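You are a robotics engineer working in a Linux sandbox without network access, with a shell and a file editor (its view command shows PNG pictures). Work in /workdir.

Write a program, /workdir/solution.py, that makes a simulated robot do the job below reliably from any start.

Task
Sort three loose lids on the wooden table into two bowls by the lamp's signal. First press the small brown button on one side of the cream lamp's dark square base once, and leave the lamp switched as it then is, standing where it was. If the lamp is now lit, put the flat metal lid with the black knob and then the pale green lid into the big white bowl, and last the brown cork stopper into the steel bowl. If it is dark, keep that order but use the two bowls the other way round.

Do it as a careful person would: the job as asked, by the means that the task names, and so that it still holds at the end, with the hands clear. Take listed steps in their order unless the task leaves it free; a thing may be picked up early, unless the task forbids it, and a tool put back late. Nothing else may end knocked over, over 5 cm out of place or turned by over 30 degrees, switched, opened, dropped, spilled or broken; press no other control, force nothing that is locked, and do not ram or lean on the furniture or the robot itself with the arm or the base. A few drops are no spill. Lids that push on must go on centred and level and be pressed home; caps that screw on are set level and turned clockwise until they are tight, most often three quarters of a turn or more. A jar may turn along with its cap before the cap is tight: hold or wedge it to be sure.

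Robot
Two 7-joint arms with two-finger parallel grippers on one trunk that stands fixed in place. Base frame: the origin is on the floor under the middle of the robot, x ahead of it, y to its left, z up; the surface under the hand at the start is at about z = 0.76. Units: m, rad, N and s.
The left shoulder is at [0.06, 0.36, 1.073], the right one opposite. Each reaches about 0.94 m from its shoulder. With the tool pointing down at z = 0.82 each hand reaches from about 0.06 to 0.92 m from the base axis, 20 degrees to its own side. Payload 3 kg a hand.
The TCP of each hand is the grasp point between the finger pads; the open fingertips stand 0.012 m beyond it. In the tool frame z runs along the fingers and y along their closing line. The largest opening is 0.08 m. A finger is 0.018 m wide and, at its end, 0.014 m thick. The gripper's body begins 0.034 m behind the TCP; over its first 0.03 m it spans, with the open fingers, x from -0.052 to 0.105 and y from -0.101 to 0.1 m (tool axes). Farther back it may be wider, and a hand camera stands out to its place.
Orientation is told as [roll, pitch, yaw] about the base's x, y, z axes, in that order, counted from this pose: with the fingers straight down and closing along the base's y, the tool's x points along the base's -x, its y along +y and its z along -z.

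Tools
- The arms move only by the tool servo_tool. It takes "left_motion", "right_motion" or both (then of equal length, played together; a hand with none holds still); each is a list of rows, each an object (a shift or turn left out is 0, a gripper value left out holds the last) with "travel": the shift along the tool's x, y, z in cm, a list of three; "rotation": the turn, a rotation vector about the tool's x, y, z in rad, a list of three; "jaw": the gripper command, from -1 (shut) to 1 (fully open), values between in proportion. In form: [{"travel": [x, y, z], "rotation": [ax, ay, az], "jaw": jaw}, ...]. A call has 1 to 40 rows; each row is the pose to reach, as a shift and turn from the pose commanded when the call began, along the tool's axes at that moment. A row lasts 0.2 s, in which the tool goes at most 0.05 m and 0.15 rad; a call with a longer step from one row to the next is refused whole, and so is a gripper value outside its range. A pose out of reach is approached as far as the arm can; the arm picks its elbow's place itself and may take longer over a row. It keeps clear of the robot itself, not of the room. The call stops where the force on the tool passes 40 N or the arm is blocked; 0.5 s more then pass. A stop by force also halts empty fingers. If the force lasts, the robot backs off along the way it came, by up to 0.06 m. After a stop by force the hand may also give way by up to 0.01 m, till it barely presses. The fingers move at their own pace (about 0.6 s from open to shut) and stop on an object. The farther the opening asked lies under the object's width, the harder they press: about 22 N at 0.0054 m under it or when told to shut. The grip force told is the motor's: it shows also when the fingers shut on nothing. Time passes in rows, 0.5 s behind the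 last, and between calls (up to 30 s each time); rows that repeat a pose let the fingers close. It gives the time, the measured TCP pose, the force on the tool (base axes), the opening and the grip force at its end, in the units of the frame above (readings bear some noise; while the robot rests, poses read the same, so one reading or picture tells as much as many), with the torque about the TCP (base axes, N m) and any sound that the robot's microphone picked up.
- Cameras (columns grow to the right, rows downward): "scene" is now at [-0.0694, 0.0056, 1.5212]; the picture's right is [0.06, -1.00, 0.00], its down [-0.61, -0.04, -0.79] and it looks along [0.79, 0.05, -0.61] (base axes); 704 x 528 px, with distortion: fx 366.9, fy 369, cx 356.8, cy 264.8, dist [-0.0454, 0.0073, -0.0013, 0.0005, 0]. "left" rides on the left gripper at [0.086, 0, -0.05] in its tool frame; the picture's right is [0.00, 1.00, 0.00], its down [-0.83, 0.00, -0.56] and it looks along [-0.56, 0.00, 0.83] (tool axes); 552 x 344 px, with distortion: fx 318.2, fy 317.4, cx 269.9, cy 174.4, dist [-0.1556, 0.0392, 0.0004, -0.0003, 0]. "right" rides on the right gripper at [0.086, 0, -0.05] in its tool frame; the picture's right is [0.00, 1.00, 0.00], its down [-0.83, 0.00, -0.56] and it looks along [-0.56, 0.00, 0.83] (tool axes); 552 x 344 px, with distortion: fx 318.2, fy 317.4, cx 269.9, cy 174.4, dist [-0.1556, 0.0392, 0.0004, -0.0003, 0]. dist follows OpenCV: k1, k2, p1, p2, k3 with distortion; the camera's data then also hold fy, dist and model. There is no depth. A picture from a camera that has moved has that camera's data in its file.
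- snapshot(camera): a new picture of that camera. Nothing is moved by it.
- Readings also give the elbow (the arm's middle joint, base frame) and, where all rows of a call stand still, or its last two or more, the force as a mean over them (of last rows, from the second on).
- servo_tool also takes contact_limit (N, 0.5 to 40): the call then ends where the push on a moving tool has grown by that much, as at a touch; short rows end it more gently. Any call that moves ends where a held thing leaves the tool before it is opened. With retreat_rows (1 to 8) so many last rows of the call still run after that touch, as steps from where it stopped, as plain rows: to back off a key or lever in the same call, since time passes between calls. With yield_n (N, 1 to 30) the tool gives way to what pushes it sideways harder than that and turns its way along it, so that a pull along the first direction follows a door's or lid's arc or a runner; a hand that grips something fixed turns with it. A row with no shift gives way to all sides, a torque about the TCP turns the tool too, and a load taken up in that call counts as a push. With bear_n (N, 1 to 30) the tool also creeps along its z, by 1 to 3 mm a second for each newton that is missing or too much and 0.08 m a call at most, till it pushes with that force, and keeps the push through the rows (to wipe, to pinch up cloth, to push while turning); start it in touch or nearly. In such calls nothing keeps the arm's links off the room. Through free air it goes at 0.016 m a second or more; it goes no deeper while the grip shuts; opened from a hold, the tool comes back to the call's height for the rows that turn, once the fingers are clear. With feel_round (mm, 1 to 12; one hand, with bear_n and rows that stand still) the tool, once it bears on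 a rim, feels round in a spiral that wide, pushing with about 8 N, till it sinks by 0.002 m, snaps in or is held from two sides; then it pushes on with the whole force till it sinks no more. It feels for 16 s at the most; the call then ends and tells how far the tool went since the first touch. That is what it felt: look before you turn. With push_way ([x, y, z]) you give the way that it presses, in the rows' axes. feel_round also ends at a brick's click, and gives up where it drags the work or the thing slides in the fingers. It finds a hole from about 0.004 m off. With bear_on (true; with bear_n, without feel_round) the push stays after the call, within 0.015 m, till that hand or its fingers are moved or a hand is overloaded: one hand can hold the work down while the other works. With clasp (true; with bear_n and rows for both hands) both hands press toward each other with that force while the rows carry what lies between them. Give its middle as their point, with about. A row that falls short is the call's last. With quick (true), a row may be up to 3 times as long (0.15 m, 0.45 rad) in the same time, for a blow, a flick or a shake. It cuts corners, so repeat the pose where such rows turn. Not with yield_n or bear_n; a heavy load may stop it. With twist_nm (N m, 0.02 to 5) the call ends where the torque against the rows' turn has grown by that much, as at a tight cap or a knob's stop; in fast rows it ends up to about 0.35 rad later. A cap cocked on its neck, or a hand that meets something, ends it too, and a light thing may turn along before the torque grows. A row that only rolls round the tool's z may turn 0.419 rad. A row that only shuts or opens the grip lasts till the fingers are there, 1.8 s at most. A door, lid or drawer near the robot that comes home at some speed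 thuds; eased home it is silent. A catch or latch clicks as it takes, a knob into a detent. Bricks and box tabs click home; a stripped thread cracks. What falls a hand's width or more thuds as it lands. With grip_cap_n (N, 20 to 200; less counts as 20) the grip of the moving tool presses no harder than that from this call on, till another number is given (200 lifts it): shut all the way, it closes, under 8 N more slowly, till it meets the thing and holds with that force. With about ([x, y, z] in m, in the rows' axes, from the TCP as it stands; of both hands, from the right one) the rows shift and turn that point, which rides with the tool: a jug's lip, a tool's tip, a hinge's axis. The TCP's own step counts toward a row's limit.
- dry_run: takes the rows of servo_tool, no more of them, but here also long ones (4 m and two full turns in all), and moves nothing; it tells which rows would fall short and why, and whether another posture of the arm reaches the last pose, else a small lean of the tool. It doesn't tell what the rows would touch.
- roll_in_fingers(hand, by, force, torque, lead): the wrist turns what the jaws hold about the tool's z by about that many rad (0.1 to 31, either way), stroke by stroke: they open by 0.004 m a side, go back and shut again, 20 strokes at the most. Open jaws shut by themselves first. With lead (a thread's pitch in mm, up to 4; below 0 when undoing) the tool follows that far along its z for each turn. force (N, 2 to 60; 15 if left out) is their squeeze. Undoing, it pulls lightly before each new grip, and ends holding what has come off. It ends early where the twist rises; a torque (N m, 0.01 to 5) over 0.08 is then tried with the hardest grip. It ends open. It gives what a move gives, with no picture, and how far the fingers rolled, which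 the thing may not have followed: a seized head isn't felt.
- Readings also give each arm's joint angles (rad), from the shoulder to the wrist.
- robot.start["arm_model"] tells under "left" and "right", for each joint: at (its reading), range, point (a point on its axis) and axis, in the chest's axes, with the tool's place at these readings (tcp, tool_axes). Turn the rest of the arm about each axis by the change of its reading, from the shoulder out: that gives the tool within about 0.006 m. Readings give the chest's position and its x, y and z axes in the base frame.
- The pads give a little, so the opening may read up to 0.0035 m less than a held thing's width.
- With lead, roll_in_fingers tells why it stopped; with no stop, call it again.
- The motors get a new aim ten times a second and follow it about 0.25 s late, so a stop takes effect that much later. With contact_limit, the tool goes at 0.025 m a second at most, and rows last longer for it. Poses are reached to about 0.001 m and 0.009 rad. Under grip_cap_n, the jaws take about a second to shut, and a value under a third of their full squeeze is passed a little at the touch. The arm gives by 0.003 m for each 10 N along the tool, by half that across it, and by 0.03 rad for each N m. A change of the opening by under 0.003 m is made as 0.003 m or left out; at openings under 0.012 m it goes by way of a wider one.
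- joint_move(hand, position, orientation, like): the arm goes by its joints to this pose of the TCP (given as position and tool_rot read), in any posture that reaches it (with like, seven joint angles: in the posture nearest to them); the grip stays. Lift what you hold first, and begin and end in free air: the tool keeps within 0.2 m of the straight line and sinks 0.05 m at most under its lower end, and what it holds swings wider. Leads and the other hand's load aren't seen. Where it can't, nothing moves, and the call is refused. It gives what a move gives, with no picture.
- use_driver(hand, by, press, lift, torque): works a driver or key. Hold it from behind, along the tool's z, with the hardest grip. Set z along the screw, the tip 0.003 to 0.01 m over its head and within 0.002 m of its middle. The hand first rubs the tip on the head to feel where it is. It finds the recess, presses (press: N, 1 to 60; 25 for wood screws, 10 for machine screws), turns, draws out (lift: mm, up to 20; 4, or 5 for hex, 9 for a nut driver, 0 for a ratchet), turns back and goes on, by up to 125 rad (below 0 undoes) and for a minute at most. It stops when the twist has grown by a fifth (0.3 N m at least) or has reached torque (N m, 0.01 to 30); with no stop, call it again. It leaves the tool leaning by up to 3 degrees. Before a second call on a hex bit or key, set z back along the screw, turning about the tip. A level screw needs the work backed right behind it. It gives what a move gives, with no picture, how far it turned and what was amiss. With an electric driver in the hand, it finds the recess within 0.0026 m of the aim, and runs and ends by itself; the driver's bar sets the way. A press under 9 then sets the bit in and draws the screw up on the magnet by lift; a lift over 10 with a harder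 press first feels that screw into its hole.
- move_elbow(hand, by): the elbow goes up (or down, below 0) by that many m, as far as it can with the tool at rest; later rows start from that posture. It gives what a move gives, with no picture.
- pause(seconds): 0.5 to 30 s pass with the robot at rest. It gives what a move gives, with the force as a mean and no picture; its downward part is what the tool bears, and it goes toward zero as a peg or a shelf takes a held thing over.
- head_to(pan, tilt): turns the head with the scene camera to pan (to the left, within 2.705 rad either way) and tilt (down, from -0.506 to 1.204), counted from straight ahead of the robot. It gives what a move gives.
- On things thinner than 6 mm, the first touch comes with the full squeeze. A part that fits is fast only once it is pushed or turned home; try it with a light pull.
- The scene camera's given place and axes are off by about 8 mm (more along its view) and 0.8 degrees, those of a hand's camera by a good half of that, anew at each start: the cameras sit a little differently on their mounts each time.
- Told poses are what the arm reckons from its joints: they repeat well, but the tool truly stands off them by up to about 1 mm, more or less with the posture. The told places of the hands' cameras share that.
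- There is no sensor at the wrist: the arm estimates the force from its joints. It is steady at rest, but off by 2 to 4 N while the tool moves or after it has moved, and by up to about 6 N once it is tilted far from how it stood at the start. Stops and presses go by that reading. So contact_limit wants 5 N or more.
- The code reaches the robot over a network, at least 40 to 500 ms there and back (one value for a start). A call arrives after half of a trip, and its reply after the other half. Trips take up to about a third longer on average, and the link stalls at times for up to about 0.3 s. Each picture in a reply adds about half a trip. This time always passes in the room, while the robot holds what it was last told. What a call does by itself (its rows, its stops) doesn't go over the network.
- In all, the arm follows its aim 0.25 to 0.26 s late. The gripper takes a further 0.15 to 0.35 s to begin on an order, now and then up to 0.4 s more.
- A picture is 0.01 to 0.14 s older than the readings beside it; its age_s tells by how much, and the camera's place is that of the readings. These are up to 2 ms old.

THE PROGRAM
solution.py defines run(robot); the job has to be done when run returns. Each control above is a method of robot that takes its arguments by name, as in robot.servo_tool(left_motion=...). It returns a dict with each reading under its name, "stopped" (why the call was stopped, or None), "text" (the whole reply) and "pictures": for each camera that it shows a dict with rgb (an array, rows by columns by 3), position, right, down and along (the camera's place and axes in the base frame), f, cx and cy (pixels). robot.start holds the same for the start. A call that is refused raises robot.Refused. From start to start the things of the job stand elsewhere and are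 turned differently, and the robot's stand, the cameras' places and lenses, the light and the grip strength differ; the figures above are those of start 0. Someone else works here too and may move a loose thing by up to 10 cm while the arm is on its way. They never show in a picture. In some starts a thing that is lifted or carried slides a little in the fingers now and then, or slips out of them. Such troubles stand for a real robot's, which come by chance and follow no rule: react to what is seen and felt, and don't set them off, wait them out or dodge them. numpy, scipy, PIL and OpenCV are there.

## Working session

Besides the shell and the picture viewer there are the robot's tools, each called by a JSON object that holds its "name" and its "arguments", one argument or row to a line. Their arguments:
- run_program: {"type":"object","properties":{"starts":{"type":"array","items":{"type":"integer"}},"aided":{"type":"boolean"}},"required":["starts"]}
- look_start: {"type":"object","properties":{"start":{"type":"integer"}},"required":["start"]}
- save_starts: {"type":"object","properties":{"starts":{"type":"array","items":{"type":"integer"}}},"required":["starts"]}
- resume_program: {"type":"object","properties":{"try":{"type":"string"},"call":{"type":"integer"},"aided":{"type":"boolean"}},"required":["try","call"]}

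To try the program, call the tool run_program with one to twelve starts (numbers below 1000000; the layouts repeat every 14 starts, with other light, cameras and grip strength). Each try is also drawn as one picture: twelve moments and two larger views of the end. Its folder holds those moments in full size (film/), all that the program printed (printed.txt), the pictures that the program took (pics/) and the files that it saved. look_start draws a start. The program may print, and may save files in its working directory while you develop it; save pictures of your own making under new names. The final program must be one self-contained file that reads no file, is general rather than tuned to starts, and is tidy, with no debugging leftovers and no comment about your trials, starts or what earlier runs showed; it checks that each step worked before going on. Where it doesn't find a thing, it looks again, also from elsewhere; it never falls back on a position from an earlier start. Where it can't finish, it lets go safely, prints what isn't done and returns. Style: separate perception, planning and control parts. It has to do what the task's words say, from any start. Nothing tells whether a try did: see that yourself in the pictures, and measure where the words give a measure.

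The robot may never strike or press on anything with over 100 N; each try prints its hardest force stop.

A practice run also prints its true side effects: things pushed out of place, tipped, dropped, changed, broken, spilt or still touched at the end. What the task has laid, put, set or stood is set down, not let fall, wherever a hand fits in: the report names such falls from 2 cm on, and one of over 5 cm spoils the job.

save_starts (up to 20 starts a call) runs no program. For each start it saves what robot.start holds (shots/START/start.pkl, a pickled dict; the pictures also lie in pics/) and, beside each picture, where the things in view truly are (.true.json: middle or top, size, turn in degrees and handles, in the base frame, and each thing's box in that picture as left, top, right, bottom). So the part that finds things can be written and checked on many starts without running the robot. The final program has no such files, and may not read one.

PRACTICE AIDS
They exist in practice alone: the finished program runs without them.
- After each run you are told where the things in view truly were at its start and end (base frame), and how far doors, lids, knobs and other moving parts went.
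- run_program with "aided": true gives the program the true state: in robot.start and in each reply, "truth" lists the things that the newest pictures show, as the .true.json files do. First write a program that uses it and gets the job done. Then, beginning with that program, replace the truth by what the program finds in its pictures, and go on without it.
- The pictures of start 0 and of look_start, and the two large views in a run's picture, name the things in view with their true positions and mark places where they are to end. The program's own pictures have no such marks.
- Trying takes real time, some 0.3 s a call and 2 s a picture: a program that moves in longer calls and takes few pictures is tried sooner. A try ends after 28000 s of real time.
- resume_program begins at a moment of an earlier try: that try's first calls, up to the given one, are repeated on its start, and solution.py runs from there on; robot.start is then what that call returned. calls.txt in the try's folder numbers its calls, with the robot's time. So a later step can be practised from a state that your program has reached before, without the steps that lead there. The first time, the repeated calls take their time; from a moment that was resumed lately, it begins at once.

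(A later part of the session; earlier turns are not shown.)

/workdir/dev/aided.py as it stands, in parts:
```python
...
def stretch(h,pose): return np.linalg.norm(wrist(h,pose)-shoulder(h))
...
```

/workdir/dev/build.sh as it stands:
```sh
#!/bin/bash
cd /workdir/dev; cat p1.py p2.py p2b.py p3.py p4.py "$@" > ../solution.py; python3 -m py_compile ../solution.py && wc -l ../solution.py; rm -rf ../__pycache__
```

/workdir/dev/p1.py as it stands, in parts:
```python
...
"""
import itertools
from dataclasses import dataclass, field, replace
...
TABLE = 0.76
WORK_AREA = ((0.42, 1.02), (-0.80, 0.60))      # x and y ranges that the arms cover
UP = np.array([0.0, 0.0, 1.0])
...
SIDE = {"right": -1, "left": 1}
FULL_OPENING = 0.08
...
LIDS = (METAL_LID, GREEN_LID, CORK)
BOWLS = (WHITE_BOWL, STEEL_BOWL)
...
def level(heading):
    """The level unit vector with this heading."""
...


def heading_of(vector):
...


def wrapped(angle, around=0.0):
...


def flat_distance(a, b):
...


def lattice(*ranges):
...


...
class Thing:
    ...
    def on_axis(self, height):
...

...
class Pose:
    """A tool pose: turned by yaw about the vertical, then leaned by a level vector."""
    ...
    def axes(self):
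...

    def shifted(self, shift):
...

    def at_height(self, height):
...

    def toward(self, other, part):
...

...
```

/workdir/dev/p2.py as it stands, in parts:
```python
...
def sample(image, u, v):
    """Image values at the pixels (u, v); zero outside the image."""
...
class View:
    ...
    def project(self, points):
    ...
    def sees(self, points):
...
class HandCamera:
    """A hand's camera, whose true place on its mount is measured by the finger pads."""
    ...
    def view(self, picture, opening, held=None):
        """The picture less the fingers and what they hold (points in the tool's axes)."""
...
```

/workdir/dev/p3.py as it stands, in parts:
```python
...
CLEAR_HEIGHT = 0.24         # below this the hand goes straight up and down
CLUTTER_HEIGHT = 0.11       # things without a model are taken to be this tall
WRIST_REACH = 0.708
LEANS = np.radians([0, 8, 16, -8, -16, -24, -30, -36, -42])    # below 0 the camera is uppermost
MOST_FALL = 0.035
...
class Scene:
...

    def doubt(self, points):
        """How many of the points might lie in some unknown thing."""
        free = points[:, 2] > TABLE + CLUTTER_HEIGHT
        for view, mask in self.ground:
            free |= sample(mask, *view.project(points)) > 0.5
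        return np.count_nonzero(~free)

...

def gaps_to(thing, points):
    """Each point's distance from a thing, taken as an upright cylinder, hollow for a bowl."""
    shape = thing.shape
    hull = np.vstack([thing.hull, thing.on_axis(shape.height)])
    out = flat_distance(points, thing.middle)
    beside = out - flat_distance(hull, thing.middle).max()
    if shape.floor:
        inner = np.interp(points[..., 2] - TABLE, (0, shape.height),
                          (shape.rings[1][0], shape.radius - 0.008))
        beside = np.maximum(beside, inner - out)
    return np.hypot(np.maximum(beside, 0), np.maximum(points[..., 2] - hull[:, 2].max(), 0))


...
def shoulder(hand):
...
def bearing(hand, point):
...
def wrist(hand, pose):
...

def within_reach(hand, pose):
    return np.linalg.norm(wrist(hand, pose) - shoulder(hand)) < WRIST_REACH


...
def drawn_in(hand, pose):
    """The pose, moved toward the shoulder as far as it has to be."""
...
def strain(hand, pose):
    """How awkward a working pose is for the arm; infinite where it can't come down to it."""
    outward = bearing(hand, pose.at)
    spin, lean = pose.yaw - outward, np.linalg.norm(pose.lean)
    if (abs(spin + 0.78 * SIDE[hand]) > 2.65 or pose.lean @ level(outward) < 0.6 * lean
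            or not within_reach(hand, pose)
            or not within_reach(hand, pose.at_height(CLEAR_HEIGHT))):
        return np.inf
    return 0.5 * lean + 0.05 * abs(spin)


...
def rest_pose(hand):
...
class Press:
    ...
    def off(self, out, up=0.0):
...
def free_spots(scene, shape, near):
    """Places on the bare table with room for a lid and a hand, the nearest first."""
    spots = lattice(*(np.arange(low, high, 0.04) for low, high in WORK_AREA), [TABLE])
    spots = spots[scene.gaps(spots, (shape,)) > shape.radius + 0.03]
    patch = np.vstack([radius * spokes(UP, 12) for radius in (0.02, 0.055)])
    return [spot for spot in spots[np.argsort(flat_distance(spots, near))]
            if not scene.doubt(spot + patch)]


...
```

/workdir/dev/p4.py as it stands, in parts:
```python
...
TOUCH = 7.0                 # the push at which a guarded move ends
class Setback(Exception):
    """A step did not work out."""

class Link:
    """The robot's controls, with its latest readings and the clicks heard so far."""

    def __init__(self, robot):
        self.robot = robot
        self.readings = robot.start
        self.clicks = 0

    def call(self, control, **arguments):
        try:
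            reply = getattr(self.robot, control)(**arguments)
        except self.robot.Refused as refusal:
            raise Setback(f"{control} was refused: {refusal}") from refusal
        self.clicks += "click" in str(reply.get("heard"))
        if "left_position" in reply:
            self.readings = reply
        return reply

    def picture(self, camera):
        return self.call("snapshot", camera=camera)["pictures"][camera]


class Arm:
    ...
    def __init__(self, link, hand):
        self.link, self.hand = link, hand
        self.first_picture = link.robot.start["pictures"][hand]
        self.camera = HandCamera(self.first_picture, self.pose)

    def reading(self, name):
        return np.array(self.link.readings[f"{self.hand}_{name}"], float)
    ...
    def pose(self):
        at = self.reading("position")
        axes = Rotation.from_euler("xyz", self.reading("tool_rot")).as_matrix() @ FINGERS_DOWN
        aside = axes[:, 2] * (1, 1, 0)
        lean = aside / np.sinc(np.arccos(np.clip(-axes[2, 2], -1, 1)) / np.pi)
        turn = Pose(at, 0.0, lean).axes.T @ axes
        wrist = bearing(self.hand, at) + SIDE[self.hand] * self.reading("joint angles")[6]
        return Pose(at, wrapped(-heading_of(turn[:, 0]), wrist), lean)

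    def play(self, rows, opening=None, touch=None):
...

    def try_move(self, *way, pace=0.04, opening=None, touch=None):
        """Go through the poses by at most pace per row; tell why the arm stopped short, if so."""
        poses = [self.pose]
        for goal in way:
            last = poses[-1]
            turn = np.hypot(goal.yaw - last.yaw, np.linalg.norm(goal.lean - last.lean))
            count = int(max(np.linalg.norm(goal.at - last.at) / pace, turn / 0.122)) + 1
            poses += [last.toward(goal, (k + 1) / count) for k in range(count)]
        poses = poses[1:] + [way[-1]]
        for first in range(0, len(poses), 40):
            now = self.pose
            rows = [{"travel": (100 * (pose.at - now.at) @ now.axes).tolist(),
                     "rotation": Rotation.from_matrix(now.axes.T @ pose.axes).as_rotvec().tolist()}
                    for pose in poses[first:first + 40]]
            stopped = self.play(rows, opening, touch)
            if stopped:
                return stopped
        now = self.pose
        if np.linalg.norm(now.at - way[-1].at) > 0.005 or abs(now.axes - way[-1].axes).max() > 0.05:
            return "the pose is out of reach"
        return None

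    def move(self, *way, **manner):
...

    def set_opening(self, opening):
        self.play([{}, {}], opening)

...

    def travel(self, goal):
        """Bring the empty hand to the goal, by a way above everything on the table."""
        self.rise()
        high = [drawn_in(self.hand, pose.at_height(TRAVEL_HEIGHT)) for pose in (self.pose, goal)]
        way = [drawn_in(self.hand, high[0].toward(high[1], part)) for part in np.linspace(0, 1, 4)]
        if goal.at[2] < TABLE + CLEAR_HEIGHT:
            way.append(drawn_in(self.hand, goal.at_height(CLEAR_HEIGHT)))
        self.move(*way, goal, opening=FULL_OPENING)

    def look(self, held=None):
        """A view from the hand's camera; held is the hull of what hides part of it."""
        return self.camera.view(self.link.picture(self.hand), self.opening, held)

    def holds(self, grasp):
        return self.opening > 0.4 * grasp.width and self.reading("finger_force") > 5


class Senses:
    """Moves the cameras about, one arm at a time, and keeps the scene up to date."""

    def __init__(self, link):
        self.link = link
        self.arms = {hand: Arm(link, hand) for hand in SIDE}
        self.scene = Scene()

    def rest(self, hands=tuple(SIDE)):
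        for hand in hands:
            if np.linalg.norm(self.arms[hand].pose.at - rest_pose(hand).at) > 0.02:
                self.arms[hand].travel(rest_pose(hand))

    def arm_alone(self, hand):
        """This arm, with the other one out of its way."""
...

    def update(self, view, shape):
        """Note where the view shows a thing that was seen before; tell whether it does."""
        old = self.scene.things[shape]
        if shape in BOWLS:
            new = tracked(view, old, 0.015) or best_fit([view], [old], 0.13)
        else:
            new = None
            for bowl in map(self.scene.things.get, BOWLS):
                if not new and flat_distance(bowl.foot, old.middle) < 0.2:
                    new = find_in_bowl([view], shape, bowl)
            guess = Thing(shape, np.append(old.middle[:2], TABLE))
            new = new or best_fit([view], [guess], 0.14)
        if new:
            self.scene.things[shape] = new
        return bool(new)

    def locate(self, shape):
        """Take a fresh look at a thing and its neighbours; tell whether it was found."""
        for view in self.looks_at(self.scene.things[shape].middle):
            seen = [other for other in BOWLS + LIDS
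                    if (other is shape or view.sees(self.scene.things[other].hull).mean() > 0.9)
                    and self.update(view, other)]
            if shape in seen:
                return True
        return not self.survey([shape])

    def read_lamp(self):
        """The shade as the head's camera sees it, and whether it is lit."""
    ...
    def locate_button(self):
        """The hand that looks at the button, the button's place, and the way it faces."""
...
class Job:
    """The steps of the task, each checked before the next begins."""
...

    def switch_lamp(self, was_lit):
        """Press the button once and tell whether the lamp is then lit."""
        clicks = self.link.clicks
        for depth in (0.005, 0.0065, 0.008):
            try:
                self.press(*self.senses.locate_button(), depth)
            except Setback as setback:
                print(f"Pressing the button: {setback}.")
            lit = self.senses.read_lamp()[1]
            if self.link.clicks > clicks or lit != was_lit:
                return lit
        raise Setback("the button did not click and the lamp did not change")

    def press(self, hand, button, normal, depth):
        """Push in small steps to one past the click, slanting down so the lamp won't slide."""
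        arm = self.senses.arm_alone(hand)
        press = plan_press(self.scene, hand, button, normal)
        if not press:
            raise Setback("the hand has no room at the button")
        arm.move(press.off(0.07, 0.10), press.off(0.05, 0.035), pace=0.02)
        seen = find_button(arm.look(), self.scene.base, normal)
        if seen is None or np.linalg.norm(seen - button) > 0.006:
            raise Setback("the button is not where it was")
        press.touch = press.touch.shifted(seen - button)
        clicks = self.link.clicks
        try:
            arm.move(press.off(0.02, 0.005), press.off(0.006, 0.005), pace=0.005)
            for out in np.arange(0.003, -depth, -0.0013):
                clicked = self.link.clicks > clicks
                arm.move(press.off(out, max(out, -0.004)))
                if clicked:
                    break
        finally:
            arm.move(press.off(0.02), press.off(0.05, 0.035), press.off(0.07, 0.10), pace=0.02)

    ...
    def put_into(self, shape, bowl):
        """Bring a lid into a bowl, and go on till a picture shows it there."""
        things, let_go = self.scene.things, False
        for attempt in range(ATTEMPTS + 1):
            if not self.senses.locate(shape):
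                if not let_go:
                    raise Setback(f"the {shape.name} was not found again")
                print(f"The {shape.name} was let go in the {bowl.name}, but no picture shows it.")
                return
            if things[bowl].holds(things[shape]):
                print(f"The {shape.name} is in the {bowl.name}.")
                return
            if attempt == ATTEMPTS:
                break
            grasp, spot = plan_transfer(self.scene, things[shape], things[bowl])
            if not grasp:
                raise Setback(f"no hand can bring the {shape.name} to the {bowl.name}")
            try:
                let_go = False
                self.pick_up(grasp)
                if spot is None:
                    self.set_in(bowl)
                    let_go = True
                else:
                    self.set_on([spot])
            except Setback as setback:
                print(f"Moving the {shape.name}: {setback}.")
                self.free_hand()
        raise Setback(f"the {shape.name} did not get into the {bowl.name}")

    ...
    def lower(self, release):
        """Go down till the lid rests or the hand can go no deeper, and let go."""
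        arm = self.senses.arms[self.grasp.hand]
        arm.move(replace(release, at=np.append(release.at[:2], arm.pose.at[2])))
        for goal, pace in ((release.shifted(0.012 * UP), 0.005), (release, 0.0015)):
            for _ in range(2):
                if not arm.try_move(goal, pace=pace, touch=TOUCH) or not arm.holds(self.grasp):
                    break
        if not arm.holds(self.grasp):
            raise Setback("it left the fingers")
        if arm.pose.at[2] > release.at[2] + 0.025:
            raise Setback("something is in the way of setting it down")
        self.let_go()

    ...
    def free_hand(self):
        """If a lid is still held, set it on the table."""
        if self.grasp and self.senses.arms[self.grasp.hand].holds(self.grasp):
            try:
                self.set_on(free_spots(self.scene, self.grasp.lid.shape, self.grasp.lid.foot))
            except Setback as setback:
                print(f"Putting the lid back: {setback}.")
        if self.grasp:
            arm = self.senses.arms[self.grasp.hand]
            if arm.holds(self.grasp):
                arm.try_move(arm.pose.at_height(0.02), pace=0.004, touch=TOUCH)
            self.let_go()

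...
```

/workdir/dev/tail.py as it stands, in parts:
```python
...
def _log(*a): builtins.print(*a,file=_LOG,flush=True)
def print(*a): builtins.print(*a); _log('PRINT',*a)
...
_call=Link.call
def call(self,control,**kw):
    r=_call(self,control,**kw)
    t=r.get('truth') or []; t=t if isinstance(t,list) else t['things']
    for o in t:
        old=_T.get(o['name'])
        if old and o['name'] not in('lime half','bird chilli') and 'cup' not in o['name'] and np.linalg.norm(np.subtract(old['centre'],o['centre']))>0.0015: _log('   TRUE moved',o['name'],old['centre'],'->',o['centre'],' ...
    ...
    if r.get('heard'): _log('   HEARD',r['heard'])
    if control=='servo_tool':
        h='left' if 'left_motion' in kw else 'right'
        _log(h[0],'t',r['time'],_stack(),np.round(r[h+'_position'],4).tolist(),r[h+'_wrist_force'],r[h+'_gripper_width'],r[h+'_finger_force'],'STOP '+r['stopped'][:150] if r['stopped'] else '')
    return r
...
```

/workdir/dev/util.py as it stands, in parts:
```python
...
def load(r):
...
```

```bash
cd /workdir/runs && for s in 24 31 25; do echo == $s; grep EXP 011_start$s/log.txt | cut -c5-250 | sed 's/heard //;s/toggled //;s/ \+/ /g'; done
```

```text
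== 24
err [-1.26615146 -1.35159259 -0.5 ] {'name': 'night lamp button', 'centre': [0.642, 0.29, 0.782], 'handles': [[0.64, 0.29, 0.782]], 'moves': 'slides', 'axis': [1.0, 0.0, 0.0], 'now': -0.0, 'shut_open': [0.0, 0.002]}
shallow 0.002 0 0.7 1 None 0 False [4.87] slid [0. 0. 0.]
shallow 0.002 0.001 0.7 1 click 0 True [5.53] slid [0. 0. 0.]
shallow 0.002 0.002 0.7 1 click 0 True [4.93] slid [0. 0. 0.]
slant 0.002 0.003 0.7 1 click 0 False [5.48] slid [0. 0. 0.]
flat 0.002 0.003 0 1 click 0 False [4.88] slid [2. 0. 0.]
fast 0.005 0.003 0.7 1 click 0 False [5.47] slid [2. 0. 0.]
fastflat 0.005 0.003 0 1 click 0 False [4.89] slid [ 1. -1. 0.]
slant 0.002 0.003 0.7 1 click 0 False [5.48] slid [1. 0. 0.]
flat 0.002 0.003 0 1 click 0 False [4.91] slid [1. 0. 0.]
fast 0.005 0.003 0.7 1 click 0 True [5.57] slid [1. 0. 0.]
fastflat 0.005 0.003 0 1 click 0 True [4.89] slid [ 2. -1. 0.]
slant 0.002 0.003 0.7 1 click 0 True [5.56] slid [0. 0. 0.]
flat 0.002 0.003 0 1 click 0 True [4.92] slid [2. 0. 0.]
fast 0.005 0.003 0.7 1 click 0 True [5.56] slid [0. 0. 0.]
fastflat 0.005 0.003 0 1 click 0 True [4.89] slid [2. 0. 0.]
deep 0.002 0.007 0.5 1 click 0 False [5.46] slid [ 5. -1. 0.]
deepfast 0.005 0.007 0.5 1 click 0 False [4.89] slid [5. 0. 0.]
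deepflat 0.003 0.007 0 1 click 0 True [5.55] slid [6. 0. 0.]
twice 0.005 0.003 0.7 1 click, click 0 False [5.54] slid [2. 0. 0.]
7, -0.538, 2.578, -0.375, 1.257, -0.485] right_elbow: [-0.108, -0.3699, 1.353] left joints allow a turn about the tool's z of: [6.283, -1.047] chest position: [-0.0, 0.0001, 1.073] chest axes: [[1.0, 0.0, -0.0001], [0.0, 1.0, 0.0], [0.0001, 0.0, 
== 31
err [ 0.57921625 -0.24544692 0.5 ] {'name': 'night lamp button', 'centre': [0.642, 0.24, 0.782], 'handles': [[0.64, 0.24, 0.782]], 'moves': 'slides', 'axis': [1.0, 0.0, 0.0], 'now': -0.0, 'shut_open': [0.0, 0.002]}
shallow 0.002 0 0.7 1 None 0 False [4.97] slid [0. 0. 0.]
shallow 0.002 0.001 0.7 1 click 0 True [5.54] slid [0. 0. 0.]
shallow 0.002 0.002 0.7 1 click 0 True [4.92] slid [0. 0. 0.]
slant 0.002 0.003 0.7 1 click 0 False [5.49] slid [0. 0. 0.]
flat 0.002 0.003 0 1 click 0 False [4.9] slid [2. 0. 0.]
fast 0.005 0.003 0.7 1 click 0 True [5.53] slid [1. 0. 0.]
fastflat 0.005 0.003 0 1 click 0 True [4.87] slid [ 1. -1. 0.]
slant 0.002 0.003 0.7 1 click 0 True [5.57] slid [1. 0. 0.]
flat 0.002 0.003 0 1 click 0 True [4.76] slid [1. 0. 0.]
fast 0.005 0.003 0.7 1 click 0 False [5.5] slid [1. 0. 0.]
fastflat 0.005 0.003 0 1 click 0 False [4.92] slid [1. 0. 0.]
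slant 0.002 0.003 0.7 1 click 0 True [5.56] slid [1. 0. 0.]
flat 0.002 0.003 0 1 click 0 True [4.8] slid [1. 0. 0.]
fast 0.005 0.003 0.7 1 click 0 True [5.57] slid [1. 0. 0.]
fastflat 0.005 0.003 0 1 click 0 True [4.88] slid [ 2. -1. 0.]
deep 0.002 0.007 0.5 1 click 0 True [5.57] slid [5. 0. 0.]
deepfast 0.005 0.007 0.5 1 click 0 True [4.93] slid [4. 0. 0.]
deepflat 0.003 0.007 0 1 click 0 True [5.5] slid [ 4. -1. 0.]
twice 0.005 0.003 0.7 1 click, click 0 False [5.57] slid [1. 0. 0.]
42, -0.527, 2.58, -0.367, 1.253, -0.496] right_elbow: [-0.106, -0.3669, 1.354] left joints allow a turn about the tool's z of: [6.283, -0.873] chest position: [0.0, -0.0001, 1.073] chest axes: [[1.0, 0.0, -0.0001], [0.0, 1.0, 0.0], [0.0001, 0.0, 
== 25
err [-0.92758736 -0.80362367 -1.5 ] {'name': 'night lamp button', 'centre': [0.642, 0.24, 0.782], 'handles': [[0.64, 0.24, 0.782]], 'moves': 'slides', 'axis': [1.0, 0.0, 0.0], 'now': -0.0, 'shut_open': [0.0, 0.002]}
shallow 0.002 0 0.7 1 None 0 False [5.02] slid [0. 0. 0.]
shallow 0.002 0.001 0.7 1 None 0 False [4.91] slid [0. 0. 0.]
shallow 0.002 0.002 0.7 1 click 0 True [5.56] slid [0. 0. 0.]
slant 0.002 0.003 0.7 1 click 0 True [4.82] slid [1. 0. 0.]
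flat 0.002 0.003 0 1 click 0 False [5.46] slid [3. 0. 0.]
fast 0.005 0.003 0.7 1 click 0 False [4.93] slid [ 1. -1. 0.]
fastflat 0.005 0.003 0 1 click 0 False [5.4] slid [2. 0. 0.]
slant 0.002 0.003 0.7 1 click 0 False [4.86] slid [1. 0. 0.]
flat 0.002 0.003 0 1 None 0 False [4.92] slid [ 3. -1. 0.]
fast 0.005 0.003 0.7 1 click 0 False [5.45] slid [1. 0. 0.]
fastflat 0.005 0.003 0 1 click 0 False [4.84] slid [2. 0. 0.]
slant 0.002 0.003 0.7 1 click 0 False [5.46] slid [0. 0. 0.]
flat 0.002 0.003 0 1 click 0 False [4.94] slid [ 2. -1. 0.]
fast 0.005 0.003 0.7 1 click 0 False [5.45] slid [0. 0. 0.]
fastflat 0.005 0.003 0 1 click 0 False [4.83] slid [2. 0. 0.]
deep 0.002 0.007 0.5 1 click 0 False [5.44] slid [5. 0. 0.]
deepfast 0.005 0.007 0.5 1 click 0 False [4.89] slid [5. 0. 0.]
deepflat 0.003 0.007 0 1 click 0 False [5.45] slid [ 6. -1. 0.]
twice 0.005 0.003 0.7 1 click, click 0 False [5.44] slid [2. 0. 0.]
731, -0.522, 2.573, -0.361, 1.251, -0.499] right_elbow: [-0.103, -0.3669, 1.3559] left joints allow a turn about the tool's z of: [5.76, -0.524] chest position: [-0.0001, -0.0001, 1.0731] chest axes: [[1.0, 0.0, 0.0], [0.0, 1.0, 0.0], [0.0, 0.0, 
```

```bash
cd /workdir/dev && cat > exp2.py <<'E'

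def _dry(arm,*way):
    now=arm.pose
    rows=[{"travel": (100 * (p.at - now.at) @ now.axes).tolist(),"rotation": Rotation.from_matrix(now.axes.T @ p.axes).as_rotvec().tolist()} for p in way]
    return arm.link.robot.dry_run(**{arm.hand+'_motion':rows})
def _do(self):
    S=self.senses; S.rest(); shown=set()
    for hand in SIDE:
      arm=S.arms[hand]
      for lean,spin in((0,0),(0,-2.6*SIDE[hand]),(-.63,-3.14*SIDE[hand])):
        for b in (20,30,36,42,48,56):
            line=''
            for d in ((.6,.68,.74,.77,.785,.795) if lean==0 else (.75,.82,.87,.885,.895,.905)):
                be=-SIDE[hand]*np.radians(b); p=Pose(shoulder(hand)+d*level(be),be+spin,lean*level(be+spin)).at_height(0.05)
                hi=drawn_in(hand,p.at_height(.33))
                r=_dry(arm,arm.pose.toward(hi,.5),hi,drawn_in(hand,p.at_height(.24)),p)
                t=r['text']; k=''.join(c for c in t if c.isalpha())[:400]
                if k not in shown and len(shown)<5: shown.add(k); _log('TXT',{a:b for a,b in r.items()})
                line+=' | '+('ok' if 'short' not in t or 'no row' in t.lower() else 'self' if 'itself' in t or 'body' in t else 'X')
            _log('EXP',hand,lean,spin,b,line)
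Job.do=_do
E
./build.sh tail.py exp2.py
```

```text
1411 ../solution.py
```

{"name": "run_program", "arguments": {
  "starts": [24],
  "aided": true
}}

```text
start 24: the program ran to its end; ended at 50 s after 218 calls; force stops 0; side effects: none; picture: runs/012_start24/film.png
truly, at the start (base frame, m): night lamp button middle [0.642, 0.29, 0.782], slid to -0.0 (shut 0.0, open 0.002); phin lid middle [0.581, -0.022, 0.769], turned -4.0 degrees; noodle bowl middle [0.72, 0.12, 0.796], turned 0.0 degrees; teapot lid middle [0.679, -0.143, 0.777], turned -154.0 degrees; flask cork middle [0.618, -0.248, 0.785], turned 96.0 degrees; steel weighing bowl middle [0.87, -0.25, 0.786], turned 3.0 degrees; rechargeable night lamp middle [0.72, 0.33, 0.887], turned -90.0 degrees
truly, at the end (base frame, m): night lamp button middle [0.642, 0.29, 0.782], slid to -0.0 (shut 0.0, open 0.002); phin lid middle [0.581, -0.022, 0.769], turned -4.0 degrees; noodle bowl middle [0.72, 0.12, 0.796], turned 0.0 degrees; teapot lid middle [0.679, -0.143, 0.777], turned -154.0 degrees; flask cork middle [0.618, -0.248, 0.785], turned 96.0 degrees; steel weighing bowl middle [0.87, -0.25, 0.786], turned 3.0 degrees
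truly, parts that move: night lamp button slides from 0 (shut) to 2 (open) mm: -0 at the start, -0 to -0 on the way, -0 at the end
Not done: press the lamp's button; sort the metal lid; sort the green lid; sort the cork stopper.
```

```bash
cd /workdir/runs && grep TXT 012_start24/log.txt | cut -c1-700; grep EXP 012_start24/log.txt | cut -c5-
```

```text
TXT {'stopped': None, 'text': 'every row is in reach', 'every row is in reach': '', 'truth': [{'name': 'night lamp button', 'centre': [0.642, 0.29, 0.782], 'handles': [[0.64, 0.29, 0.782]], 'moves': 'slides', 'axis': [1.0, 0.0, 0.0], 'now': -0.0, 'shut_open': [0.0, 0.002]}, {'name': 'phin lid', 'centre': [0.581, -0.022, 0.769], 'size': [0.07, 0.07, 0.018], 'yaw': -4.0, 'tilt': 0, 'foot_top_z': [0.76, 0.778]}, {'name': 'noodle bowl', 'centre': [0.72, 0.12, 0.796], 'size': [0.18, 0.171, 0.071], 'yaw': 0.0, 'tilt': 0, 'foot_top_z': [0.76, 0.831]}, {'name': 'teapot lid', 'centre': [0.679, -0.143, 0.777], 'size': [0.078, 0.078, 0.035], 'yaw': -154.0, 'tilt': 0, 'foot_top_z': [0.76, 0.795]}, {'nam
TXT {'stopped': None, 'text': 'right hand would fall short: row 2, 3, 4 (row 2: joint 2, 7 at its end (1 is at the shoulder); short by 0.052 m and 0.733 rad; another posture of the arm reaches the last pose)', 'right hand would fall short': 'row 2, 3, 4 (row 2: joint 2, 7 at its end (1 is at the shoulder); short by 0.052 m and 0.733 rad; another posture of the arm reaches the last pose)', 'truth': [{'name': 'night lamp button', 'centre': [0.642, 0.29, 0.782], 'handles': [[0.64, 0.29, 0.782]], 'moves': 'slides', 'axis': [1.0, 0.0, 0.0], 'now': -0.0, 'shut_open': [0.0, 0.002]}, {'name': 'phin lid', 'centre': [0.581, -0.022, 0.769], 'size': [0.07, 0.07, 0.018], 'yaw': -4.0, 'tilt': 0, 'foot_top
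TXT {'stopped': None, 'text': 'right hand would fall short: row 2, 3, 4 (row 2: joint 7 at its end (1 is at the shoulder); short by 0.046 m and 0.506 rad; no clear posture reaches the last pose from here)', 'right hand would fall short': 'row 2, 3, 4 (row 2: joint 7 at its end (1 is at the shoulder); short by 0.046 m and 0.506 rad; no clear posture reaches the last pose from here)', 'truth': [{'name': 'night lamp button', 'centre': [0.642, 0.29, 0.782], 'handles': [[0.64, 0.29, 0.782]], 'moves': 'slides', 'axis': [1.0, 0.0, 0.0], 'now': -0.0, 'shut_open': [0.0, 0.002]}, {'name': 'phin lid', 'centre': [0.581, -0.022, 0.769], 'size': [0.07, 0.07, 0.018], 'yaw': -4.0, 'tilt': 0, 'foot_top_z': [
TXT {'stopped': None, 'text': 'left hand would fall short: row 2, 3, 4 (row 2: joint 2, 7 at its end (1 is at the shoulder); short by 0.052 m and 0.733 rad; another posture of the arm reaches the last pose)', 'left hand would fall short': 'row 2, 3, 4 (row 2: joint 2, 7 at its end (1 is at the shoulder); short by 0.052 m and 0.733 rad; another posture of the arm reaches the last pose)', 'truth': [{'name': 'night lamp button', 'centre': [0.642, 0.29, 0.782], 'handles': [[0.64, 0.29, 0.782]], 'moves': 'slides', 'axis': [1.0, 0.0, 0.0], 'now': -0.0, 'shut_open': [0.0, 0.002]}, {'name': 'phin lid', 'centre': [0.581, -0.022, 0.769], 'size': [0.07, 0.07, 0.018], 'yaw': -4.0, 'tilt': 0, 'foot_top_z
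TXT {'stopped': None, 'text': 'left hand would fall short: row 2, 3, 4 (row 2: joint 7 at its end (1 is at the shoulder); short by 0.046 m and 0.506 rad; no clear posture reaches the last pose from here)', 'left hand would fall short': 'row 2, 3, 4 (row 2: joint 7 at its end (1 is at the shoulder); short by 0.046 m and 0.506 rad; no clear posture reaches the last pose from here)', 'truth': [{'name': 'night lamp button', 'centre': [0.642, 0.29, 0.782], 'handles': [[0.64, 0.29, 0.782]], 'moves': 'slides', 'axis': [1.0, 0.0, 0.0], 'now': -0.0, 'shut_open': [0.0, 0.002]}, {'name': 'phin lid', 'centre': [0.581, -0.022, 0.769], 'size': [0.07, 0.07, 0.018], 'yaw': -4.0, 'tilt': 0, 'foot_top_z': [0.
right 0 0 20  | ok | ok | ok | ok | ok | ok
right 0 0 30  | ok | ok | ok | ok | ok | ok
right 0 0 36  | ok | ok | ok | ok | ok | ok
right 0 0 42  | ok | ok | ok | ok | ok | ok
right 0 0 48  | ok | ok | ok | ok | ok | ok
right 0 0 56  | ok | ok | ok | ok | ok | ok
right 0 2.6 20  | ok | ok | ok | ok | ok | ok
right 0 2.6 30  | ok | ok | ok | ok | ok | ok
right 0 2.6 36  | X | X | X | X | X | X
right 0 2.6 42  | X | X | X | X | X | X
right 0 2.6 48  | X | X | X | X | X | X
right 0 2.6 56  | X | X | X | X | X | X
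right -0.63 3.14 20  | X | X | X | X | X | X
right -0.63 3.14 30  | X | X | X | X | X | X
right -0.63 3.14 36  | X | X | X | X | X | X
right -0.63 3.14 42  | X | X | X | X | X | X
right -0.63 3.14 48  | X | X | X | X | X | X
right -0.63 3.14 56  | X | X | X | X | X | X
left 0 0 20  | ok | ok | ok | ok | ok | ok
left 0 0 30  | ok | ok | ok | ok | ok | ok
left 0 0 36  | ok | ok | ok | ok | ok | ok
left 0 0 42  | ok | ok | ok | ok | ok | ok
left 0 0 48  | ok | ok | ok | ok | ok | ok
left 0 0 56  | ok | ok | ok | ok | ok | ok
left 0 -2.6 20  | ok | ok | ok | ok | ok | ok
left 0 -2.6 30  | ok | ok | ok | ok | ok | ok
left 0 -2.6 36  | X | X | X | X | X | X
left 0 -2.6 42  | X | X | X | X | X | X
left 0 -2.6 48  | X | X | X | X | X | X
left 0 -2.6 56  | X | X | X | X | X | X
left -0.63 -3.14 20  | X | X | X | X | X | X
left -0.63 -3.14 30  | X | X | X | X | X | X
left -0.63 -3.14 36  | X | X | X | X | X | X
left -0.63 -3.14 42  | X | X | X | X | X | X
left -0.63 -3.14 48  | X | X | X | X | X | X
left -0.63 -3.14 56  | X | X | X | X | X | X
```

```bash
cd /workdir/dev && tail -6 ../runs/010_start24/calls.txt; python3 - <<'E'
import pickle,numpy as np
for s in (24,30):
  for x in pickle.load(open(f'/workdir/runs/010_start{s}/rec.pkl','rb'))['shots']:
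    h=x['cam']
    if h!='scene' and ('calib' in x['tag'] or 'look_from' in x['tag']): print(s,h[0],x['tag'][:12],np.round(x['read'][h+'_position'],2),np.round(x['read'][h+'_joint angles'],2),np.round(x['read'][h+'_elbow'],2))
st=pickle.load(open('/workdir/shots/0/start.pkl','rb')); m=st['arm_model']['left']; print(str(m)[:900])
E
cat > exp2.py <<'E'

def run(robot):
    job=Job(robot); arm=job.senses.arms['left']
    def show(): _log('TXT',' '.join(l for l in job.link.readings['text'].split('\n') if not l.startswith(('right','chest','head','left_t','left_w','left_g','left_f'))))
    try: arm.travel(Pose(np.array([0.5642,-0.111,1.0]),np.radians(-187)))
    except Setback as e: print(e)
    show()
    for by in(-0.03,0.05):
        job.link.call('move_elbow',hand='left',by=by); show()
E
./build.sh tail.py exp2.py
```

```text
43 94.0 s servo_tool
44 99.9 s servo_tool
45 100.1 s snapshot
46 105.4 s servo_tool
47 107.5 s servo_tool
48 113.0 s servo_tool
24 r calibrate [ 0.3  -0.62  1.1 ] [-0.32 -0.7  -0.44  2.58 -0.29  1.23 -0.56] [-0.09 -0.35  1.36]
24 l calibrate [0.3  0.62 1.1 ] [-0.28 -0.72 -0.47  2.58 -0.32  1.23 -0.54] [-0.1   0.35  1.36]
24 r survey/look_ [ 0.52 -0.52  1.09] [-0.08 -0.2  -0.25  2.24 -0.05  1.1  -0.29] [ 0.07 -0.38  1.4 ]
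24 r survey/look_ [ 0.52 -0.28  1.09] [ 0.12 -0.26  0.05  2.3   0.02  1.1   0.16] [ 0.06 -0.36  1.4 ]
24 r survey/look_ [ 0.52 -0.04  1.09] [ 0.3   0.03  0.31  1.99 -0.01  1.13  0.61] [ 0.13 -0.31  1.39]
24 l survey/look_ [0.52 0.18 1.09] [ 0.13 -0.18  0.23  2.22  0.04  1.1   0.34] [0.08 0.34 1.4 ]
24 l switch_lamp/ [0.48 0.34 1.09] [ 0.02 -0.4   0.02  2.44  0.    1.1   0.  ] [0.01 0.36 1.4 ]
24 l switch_lamp/ [0.53 0.33 0.88] [ 0.15  0.1  -0.08  2.76 -0.01 -0.18  0.04] [0.17 0.35 1.38]
24 r locate/looks [ 0.55 -0.05  1.09] [ 0.39  0.08  0.19  1.92 -0.02  1.14  0.01] [ 0.15 -0.3   1.38]
24 l locate/looks [0.55 0.   1.09] [ 2.63 -0.51 -1.79  1.79 -0.52  1.27  0.35] [0.25 0.37 1.34]
30 r calibrate [ 0.3  -0.62  1.1 ] [-0.29 -0.71 -0.46  2.58 -0.32  1.23 -0.54] [-0.1  -0.35  1.36]
30 l calibrate [0.3  0.62 1.1 ] [-0.15 -0.76 -0.57  2.58 -0.4   1.27 -0.46] [-0.11  0.38  1.35]
30 r survey/look_ [ 0.52 -0.52  1.09] [-0.04 -0.2  -0.28  2.24 -0.06  1.1  -0.29] [ 0.07 -0.38  1.4 ]
30 r survey/look_ [ 0.52 -0.28  1.09] [ 0.15 -0.26  0.02  2.3   0.01  1.1   0.16] [ 0.06 -0.36  1.4 ]
30 r survey/look_ [ 0.52 -0.04  1.09] [ 0.34  0.03  0.28  1.99 -0.01  1.13  0.61] [ 0.14 -0.31  1.39]
30 l survey/look_ [0.52 0.18 1.09] [ 0.29 -0.18  0.08  2.22  0.02  1.1   0.36] [0.08 0.35 1.4 ]
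30 l switch_lamp/ [0.51 0.36 1.09] [ 0.14 -0.32 -0.13  2.37 -0.04  1.1   0.04] [0.04 0.37 1.4 ]
30 l switch_lamp/ [0.53 0.33 0.88] [ 0.    0.15 -0.16  2.56 -1.47 -0.1   1.33] [0.19 0.37 1.37]
30 r locate/looks [ 0.56 -0.12  1.09] [ 0.42  0.01  0.03  2.01 -0.    1.13  0.  ] [ 0.14 -0.32  1.39]
30 l locate/looks [0.66 0.11 1.09] [-1.84 -0.53  2.01  1.62  0.49  1.31 -0.3 ] [0.18 0.2  1.33]
30 l locate/looks [ 0.67 -0.09  1.09] [-2.13 -0.94  2.28  0.8   0.66  1.61 -0.21] [0.26 0.15 1.22]
30 r locate/looks [0.66 0.08 1.09] [ 0.63  0.68 -0.    1.03  0.01  1.43 -0.01] [ 0.27 -0.21  1.27]
30 r locate/looks [ 0.55 -0.43  1.09] [ 0.28 -0.19 -0.4   2.21 -0.09  1.1   0.07] [ 0.08 -0.39  1.4 ]
30 r locate/looks [ 0.81 -0.26  1.09] [ 0.43  0.87 -0.65  0.82  0.49  1.57 -0.16] [ 0.34 -0.29  1.22]
{'at': [0.29793, -0.14661, 0.08412, 2.16421, 0.01379, 1.12329, 0.37507], 'range': [[-2.86234, 2.86234], [-1.72788, 1.72788], [-2.86234, 2.86234], [0.10472, 3.03687], [-2.86234, 2.86234], [-0.57596, 3.12414], [-3.64774, 2.07694]], 'point': [[0.06, 0.36, 0.0], [0.06, 0.36, 0.0], [0.0159, 0.3736, 0.3126], [0.0916, 0.343, 0.3246], [0.4465, 0.202, 0.2329], [0.4465, 0.202, 0.2329], [0.5284, 0.1697, 0.1259]], 'axis': [[0.0, 0.0, -1.0], [0.2936, 0.9559, 0.0], [0.1396, -0.0429, -0.9893], [0.3721, 0.9281, 0.0123], [-0.8388, 0.3306, 0.4325], [0.3666, 0.9304, -0.0002], [-0.0002, 0.0003, 1.0]], 'slides': [False, False, False, False, False, False, False], 'tcp': [0.5284, 0.1697, 0.0259], 'tool_axes': [[-1.0, 0.0003, -0.0002], [0.0003, 1.0, -0.0003], [0.0002, -0.0003, -1.0]]}
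1399 ../solution.py
```

{"name": "resume_program", "arguments": {
  "try": "010_start24",
  "call": 45,
  "aided": true
}}

```text
start 24: the program crashed; ended at 100 s after 0 calls; force stops 0; side effects: none; picture: runs/013_start24/film.png
truly, at the start (base frame, m): night lamp button middle [0.642, 0.29, 0.782], slid to -0.0 (shut 0.0, open 0.002); phin lid middle [0.581, -0.022, 0.769], turned -4.0 degrees; noodle bowl middle [0.72, 0.12, 0.796], turned 0.0 degrees; teapot lid middle [0.679, -0.143, 0.777], turned -154.0 degrees; flask cork middle [0.618, -0.248, 0.785], turned 96.0 degrees; steel weighing bowl middle [0.87, -0.25, 0.786], turned 3.0 degrees; rechargeable night lamp middle [0.72, 0.33, 0.887], turned -90.0 degrees
truly, at the end (base frame, m): night lamp button middle [0.647, 0.289, 0.782], slid to -0.0 (shut 0.0, open 0.002); phin lid middle [0.568, -0.11, 0.769], turned -5.0 degrees; noodle bowl middle [0.72, 0.12, 0.796], turned 0.0 degrees; teapot lid middle [0.679, -0.143, 0.777], turned -154.0 degrees; flask cork middle [0.618, -0.248, 0.785], turned 96.0 degrees; steel weighing bowl middle [0.87, -0.25, 0.786], turned 3.0 degrees; juice glass middle [0.86, 0.03, 0.81], turned 11.0 degrees; rechargeable night lamp middle [0.724, 0.331, 0.887], turned -89.0 degrees; lime half middle [0.857, -0.077, 0.774], turned -9.0 degrees
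truly, parts that move: night lamp button slides from 0 (shut) to 2 (open) mm: -0 at the start, -0 to 1.2 on the way, -0 at the end
Traceback (most recent call last):
  File "solution.py", line 1393, in run
    job=Job(robot); arm=job.senses.arms['left']
  File "solution.py", line 1386, in _jinit
    def _jinit(s,r): _init(s,r); _J.append(s)
                     ~~~~~^^^^^
  File "solution.py", line 1133, in __init__
    self.senses = Senses(self.link)
                  ~~~~~~^^^^^^^^^^^
  File "solution.py", line 1015, in __init__
    self.arms = {hand: Arm(link, hand) for hand in SIDE}
                       ~~~^^^^^^^^^^^^
  File "solution.py", line 930, in __init__
    self.first_picture = link.robot.start["pictures"][hand]
                         ~~~~~~~~~~~~~~~~~~~~~~~~~~~~^^^^^^
KeyError: 'right'
```

```bash
cd /workdir/runs && grep TXT $(ls -d 013*)/log.txt | cut -c1-700
```

```text
(no output)
```

```bash
cd /workdir/dev && grep -h STOP ../runs/010*/log.txt | cut -c1-200; python3 - <<'E'
s=open('p4.py').read()
s=s.replace('''self.clicks += "click" in str(reply.get("heard"))''','''self.clicks += str(reply.get("heard")).count("click")''')
s=s.replace('''        self.camera = HandCamera(self.first_picture, self.pose)
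''','''        self.camera = HandCamera(self.first_picture, self.pose)
        self.rest_joints = None
''')
s=s.replace('''        wrist = bearing(self.hand, at) + SIDE[self.hand] * self.reading("joint angles")[6]
        return Pose(at, wrapped(-heading_of(turn[:, 0]), wrist), lean)
''','''        roll, bend, spin = self.reading("joint angles")[4:]
        rough_yaw = bearing(self.hand, at) + SIDE[self.hand] * (spin + roll * np.cos(bend))
        return Pose(at, wrapped(-heading_of(turn[:, 0]), rough_yaw), lean)
''')
s=s.replace('''    def travel(self, goal):
        """Bring the empty hand to the goal, by a way above everything on the table."""
''','''    def cross_over(self, goal):
        """Bring the empty hand to the goal, by a way above everything on the table."""
''').replace('''        self.move(*way, goal, opening=FULL_OPENING)
''','''        self.move(*way, goal, opening=FULL_OPENING)

    def rest(self):
        """Go to the rest pose, and there unwind the joints if the arm has changed its posture."""
        if np.linalg.norm(self.pose.at - rest_pose(self.hand).at) > 0.02:
            self.cross_over(rest_pose(self.hand))
        joints = self.reading("joint angles")
        if self.rest_joints is None:
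            self.rest_joints = joints
        if abs(joints - self.rest_joints).max() > 0.9:
            with contextlib.suppress(Setback):
                self.link.call("joint_move", hand=self.hand, like=self.rest_joints.tolist(),
                               position=rest_pose(self.hand).at.tolist(), orientation=[0, 0, 0])

    def travel(self, goal):
        """Cross over to the goal; where the arm's posture is in the way, do so by way of rest."""
        try:
            self.cross_over(goal)
        except OutOfReach:
            self.rest()
            self.cross_over(goal)
''')
s=s.replace('''class Link:''','''class OutOfReach(Setback):
    """The arm did not get to a pose."""


class Stopped(Setback):
    """A move ended at a touch, or because the hand lost what it held."""


class Link:''')
a=s.index('    def try_move'); b=s.index('        poses = [self.pose]')
s=s[:a]+'''    def move(self, *way, pace=0.04, opening=None, touch=None):
        """Go through the poses, by at most pace in a row, and check the arrival."""
'''+s[b:]
a=s.index('''                return stopped
'''); b=s.index('    def set_opening')
s=s[:a]+'''                raise Stopped(f"the {self.hand} arm was stopped: {stopped}")
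        now = self.pose
        if np.linalg.norm(now.at - way[-1].at) > 0.005 or abs(now.axes - way[-1].axes).max() > 0.05:
            raise OutOfReach(f"the {self.hand} arm fell short of its pose")

    def feel_toward(self, goal, pace):
        """Go toward the goal till a touch; one that is not felt a second time was noise."""
        for _ in range(2):
            with contextlib.suppress(Stopped):
                self.move(goal, pace=pace, touch=TOUCH)
                return True
        return False

'''+s[b:]
s=s.replace('''            if np.linalg.norm(self.arms[hand].pose.at - rest_pose(hand).at) > 0.02:
                self.arms[hand].travel(rest_pose(hand))
''','''            self.arms[hand].rest()
''')
s=s.replace('''        for goal, pace in ((release.shifted(0.012 * UP), 0.005), (release, 0.0015)):
            for _ in range(2):
                if not arm.try_move(goal, pace=pace, touch=TOUCH) or not arm.holds(self.grasp):
                    break
''','''        if arm.feel_toward(release.shifted(0.012 * UP), 0.005):
            with contextlib.suppress(Stopped):
                arm.move(release, pace=0.0015, touch=TOUCH)
''').replace("arm.try_move(arm.pose.at_height(0.02), pace=0.004, touch=TOUCH)","arm.feel_toward(arm.pose.at_height(0.02), 0.004)")
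a=s.index('    def switch_lamp'); b=s.index('        arm = self.senses.arm_alone(hand)\n        press')
s=s[:a]+'''    def switch_lamp(self, was_lit):
        """Press the button once and tell whether the lamp is then lit."""
        earlier_clicks = self.link.clicks
        for depth, pace in ((0.004, 0.0025), (0.006, 0.005), (0.008, 0.010)):
            try:
                self.press(*self.senses.locate_button(), depth, pace)
            except Setback as setback:
                print(f"Pressing the button: {setback}.")
            lit = self.senses.read_lamp()[1]
            if lit != was_lit or (self.link.clicks - earlier_clicks) % 2:
                return lit
        raise Setback("the button did not switch the lamp")

    def press(self, hand, button, normal, depth, pace):
        """Push the button in and let it out in one stroke.

        The lamp is light: a pause would let it creep away from the finger and
        free the button, and the stroke slants down to keep it from sliding.
        """
'''+s[b:]
a=s.index('        clicks = self.link.clicks\n        try:'); b=s.index('        finally:\n            arm.move(press.off(0.02)')
s=s[:a]+'''        ready, home = press.off(0.004, 0.0045), press.off(-depth, -0.003)
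        try:
            arm.move(press.off(0.02, 0.0045), ready, pace=0.005)
            arm.move(home, home, ready, pace=pace)
'''+s[b:]
s=s.replace('''    def update(self, view, shape):
        """Note where the view shows a thing that was seen before; tell whether it does."""
        old = self.scene.things[shape]
''','''    def update(self, view, shape, least_move=0.0):
        """Note where the view shows a thing that was seen before; tell whether it does."""
        old = self.scene.things[shape]
''').replace('''        if new:
            self.scene.things[shape] = new
        return bool(new)
''','''        if new and flat_distance(new.middle, old.middle) >= least_move:
            self.scene.things[shape] = new
        return bool(new)
''').replace('''            seen = [other for other in BOWLS + LIDS
                    if (other is shape or view.sees(self.scene.things[other].hull).mean() > 0.9)
                    and self.update(view, other)]
            if shape in seen:
                return True
''','''            for other in BOWLS + LIDS:
                if other is not shape and view.sees(self.scene.things[other].hull).mean() > 0.9:
                    self.update(view, other, least_move=0.02)
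            if self.update(view, shape):
                return True
''')
s=s.replace('''        things, let_go = self.scene.things, False
''','''        things, let_go = self.scene.things, False
        if not self.scene.contents(things[bowl]) and not self.senses.locate(bowl):
            raise Setback(f"the {bowl.name} was not found again")
''')
open('p4.py','w').write(s)

s=open('p1.py').read().replace('import itertools','import contextlib\nimport itertools'); open('p1.py','w').write(s)

s=open('p3.py').read()
a=s.index('    def doubt'); b=s.index('def gaps_to')
s=s[:a]+'''    def seen_open(self, points):
        """Whether some picture shows open ground at or behind each point."""
        return np.any([sample(mask, *view.project(points)) > 0.5 for view, mask in self.ground], 0)

    @cached_property
    def table_front(self):
        spots = table_spots(0.02)
        return spots[self.seen_open(spots), 0].min(initial=WORK_AREA[0][1])

    def doubt(self, points):
        """How many of the points might lie in some unknown thing."""
        low = (points[:, 2] < TABLE + CLUTTER_HEIGHT) & (points[:, 0] > self.table_front)
        return np.count_nonzero(low & ~self.seen_open(points))

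    def contents(self, bowl):
        return [shape for shape in LIDS if bowl.holds(self.things[shape])]

    def seat_in(self, bowl, shape):
        """Where a lid's foot comes to rest in a bowl, on top of what is in it."""
        below = [other.height for other in self.contents(bowl) if other is not shape]
        return bowl.on_axis(bowl.shape.floor + min(below, default=0.0))


def table_spots(step):
    return lattice(*(np.arange(low, high, step) for low, high in WORK_AREA), [TABLE])


'''+s[b:]
s=s.replace("    spots = lattice(*(np.arange(low, high, 0.04) for low, high in WORK_AREA), [TABLE])\n","    spots = table_spots(0.04)\n")
s=s.replace("WRIST_REACH = 0.708\n","EASY_REACH, FULL_REACH = 0.700, 0.716      # from shoulder to wrist\n")
s=s.replace('''def within_reach(hand, pose):
    return np.linalg.norm(wrist(hand, pose) - shoulder(hand)) < WRIST_REACH
''','''def stretch(hand, pose):
    return np.linalg.norm(wrist(hand, pose) - shoulder(hand))


def within_reach(hand, pose):
    """High poses are free to move, so they never stretch the arm fully."""
    high = pose.at[2] > TABLE + CLEAR_HEIGHT + 0.01
    return stretch(hand, pose) < (EASY_REACH if high else FULL_REACH)
''').replace("    return 0.5 * lean + 0.05 * abs(spin)\n","    return 0.5 * lean + 0.05 * abs(spin) + 30 * max(0.0, stretch(hand, pose) - EASY_REACH)\n")
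s=s.replace("-36, -42])","-36, -42, -48])").replace("])    # below 0 the camera is uppermost","])     # below 0: camera uppermost")
open('p3.py','w').write(s)

s=open('tail.py').read()
s=s.replace("if control=='servo_tool':\n        h='left' if 'left_motion' in kw else 'right'","if control in('servo_tool','joint_move'):\n        h=kw.get('hand') or ('left' if 'left_motion' in kw else 'right')\n        if control=='joint_move': _log('JOINT_MOVE')").replace("r[h+'_finger_force'],","r[h+'_finger_force'],'q',np.round(r[h+'_joint angles'],1).tolist(),").replace("'_try'","'cross_over','feel_toward'")
s=s.replace("    r=_call(self,control,**kw)\n","    try: r=_call(self,control,**kw)\n    except Setback as e: _log('REFUSED',e); raise\n")
s+='''_oor=OutOfReach.__init__
def _oinit(s,*a): _log('SHORT',*a); _oor(s,*a)
OutOfReach.__init__=_oinit
'''
open('tail.py','w').write(s)
E
cat > rep.sh <<'E'
#!/bin/bash
cd /workdir/runs; for d in $1_*; do grep -H -E "STOP|SHORT|REFUSED|HEARD [^c]|HEARD click." $d/log.txt | sed 's/.log.txt//' | cut -c1-${2:-260}; done; echo clicks $(grep -c "HEARD click" $1_*/log.txt | cut -d: -f2); echo jointmoves $(grep -c JOINT_MOVE $1_*/log.txt | cut -d: -f2); echo surveys $(grep -c "SNAP.*survey" $1_*/log.txt | cut -d: -f2)
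E
chmod +x rep.sh; ./build.sh tail.py
```

```text
1447 ../solution.py
```

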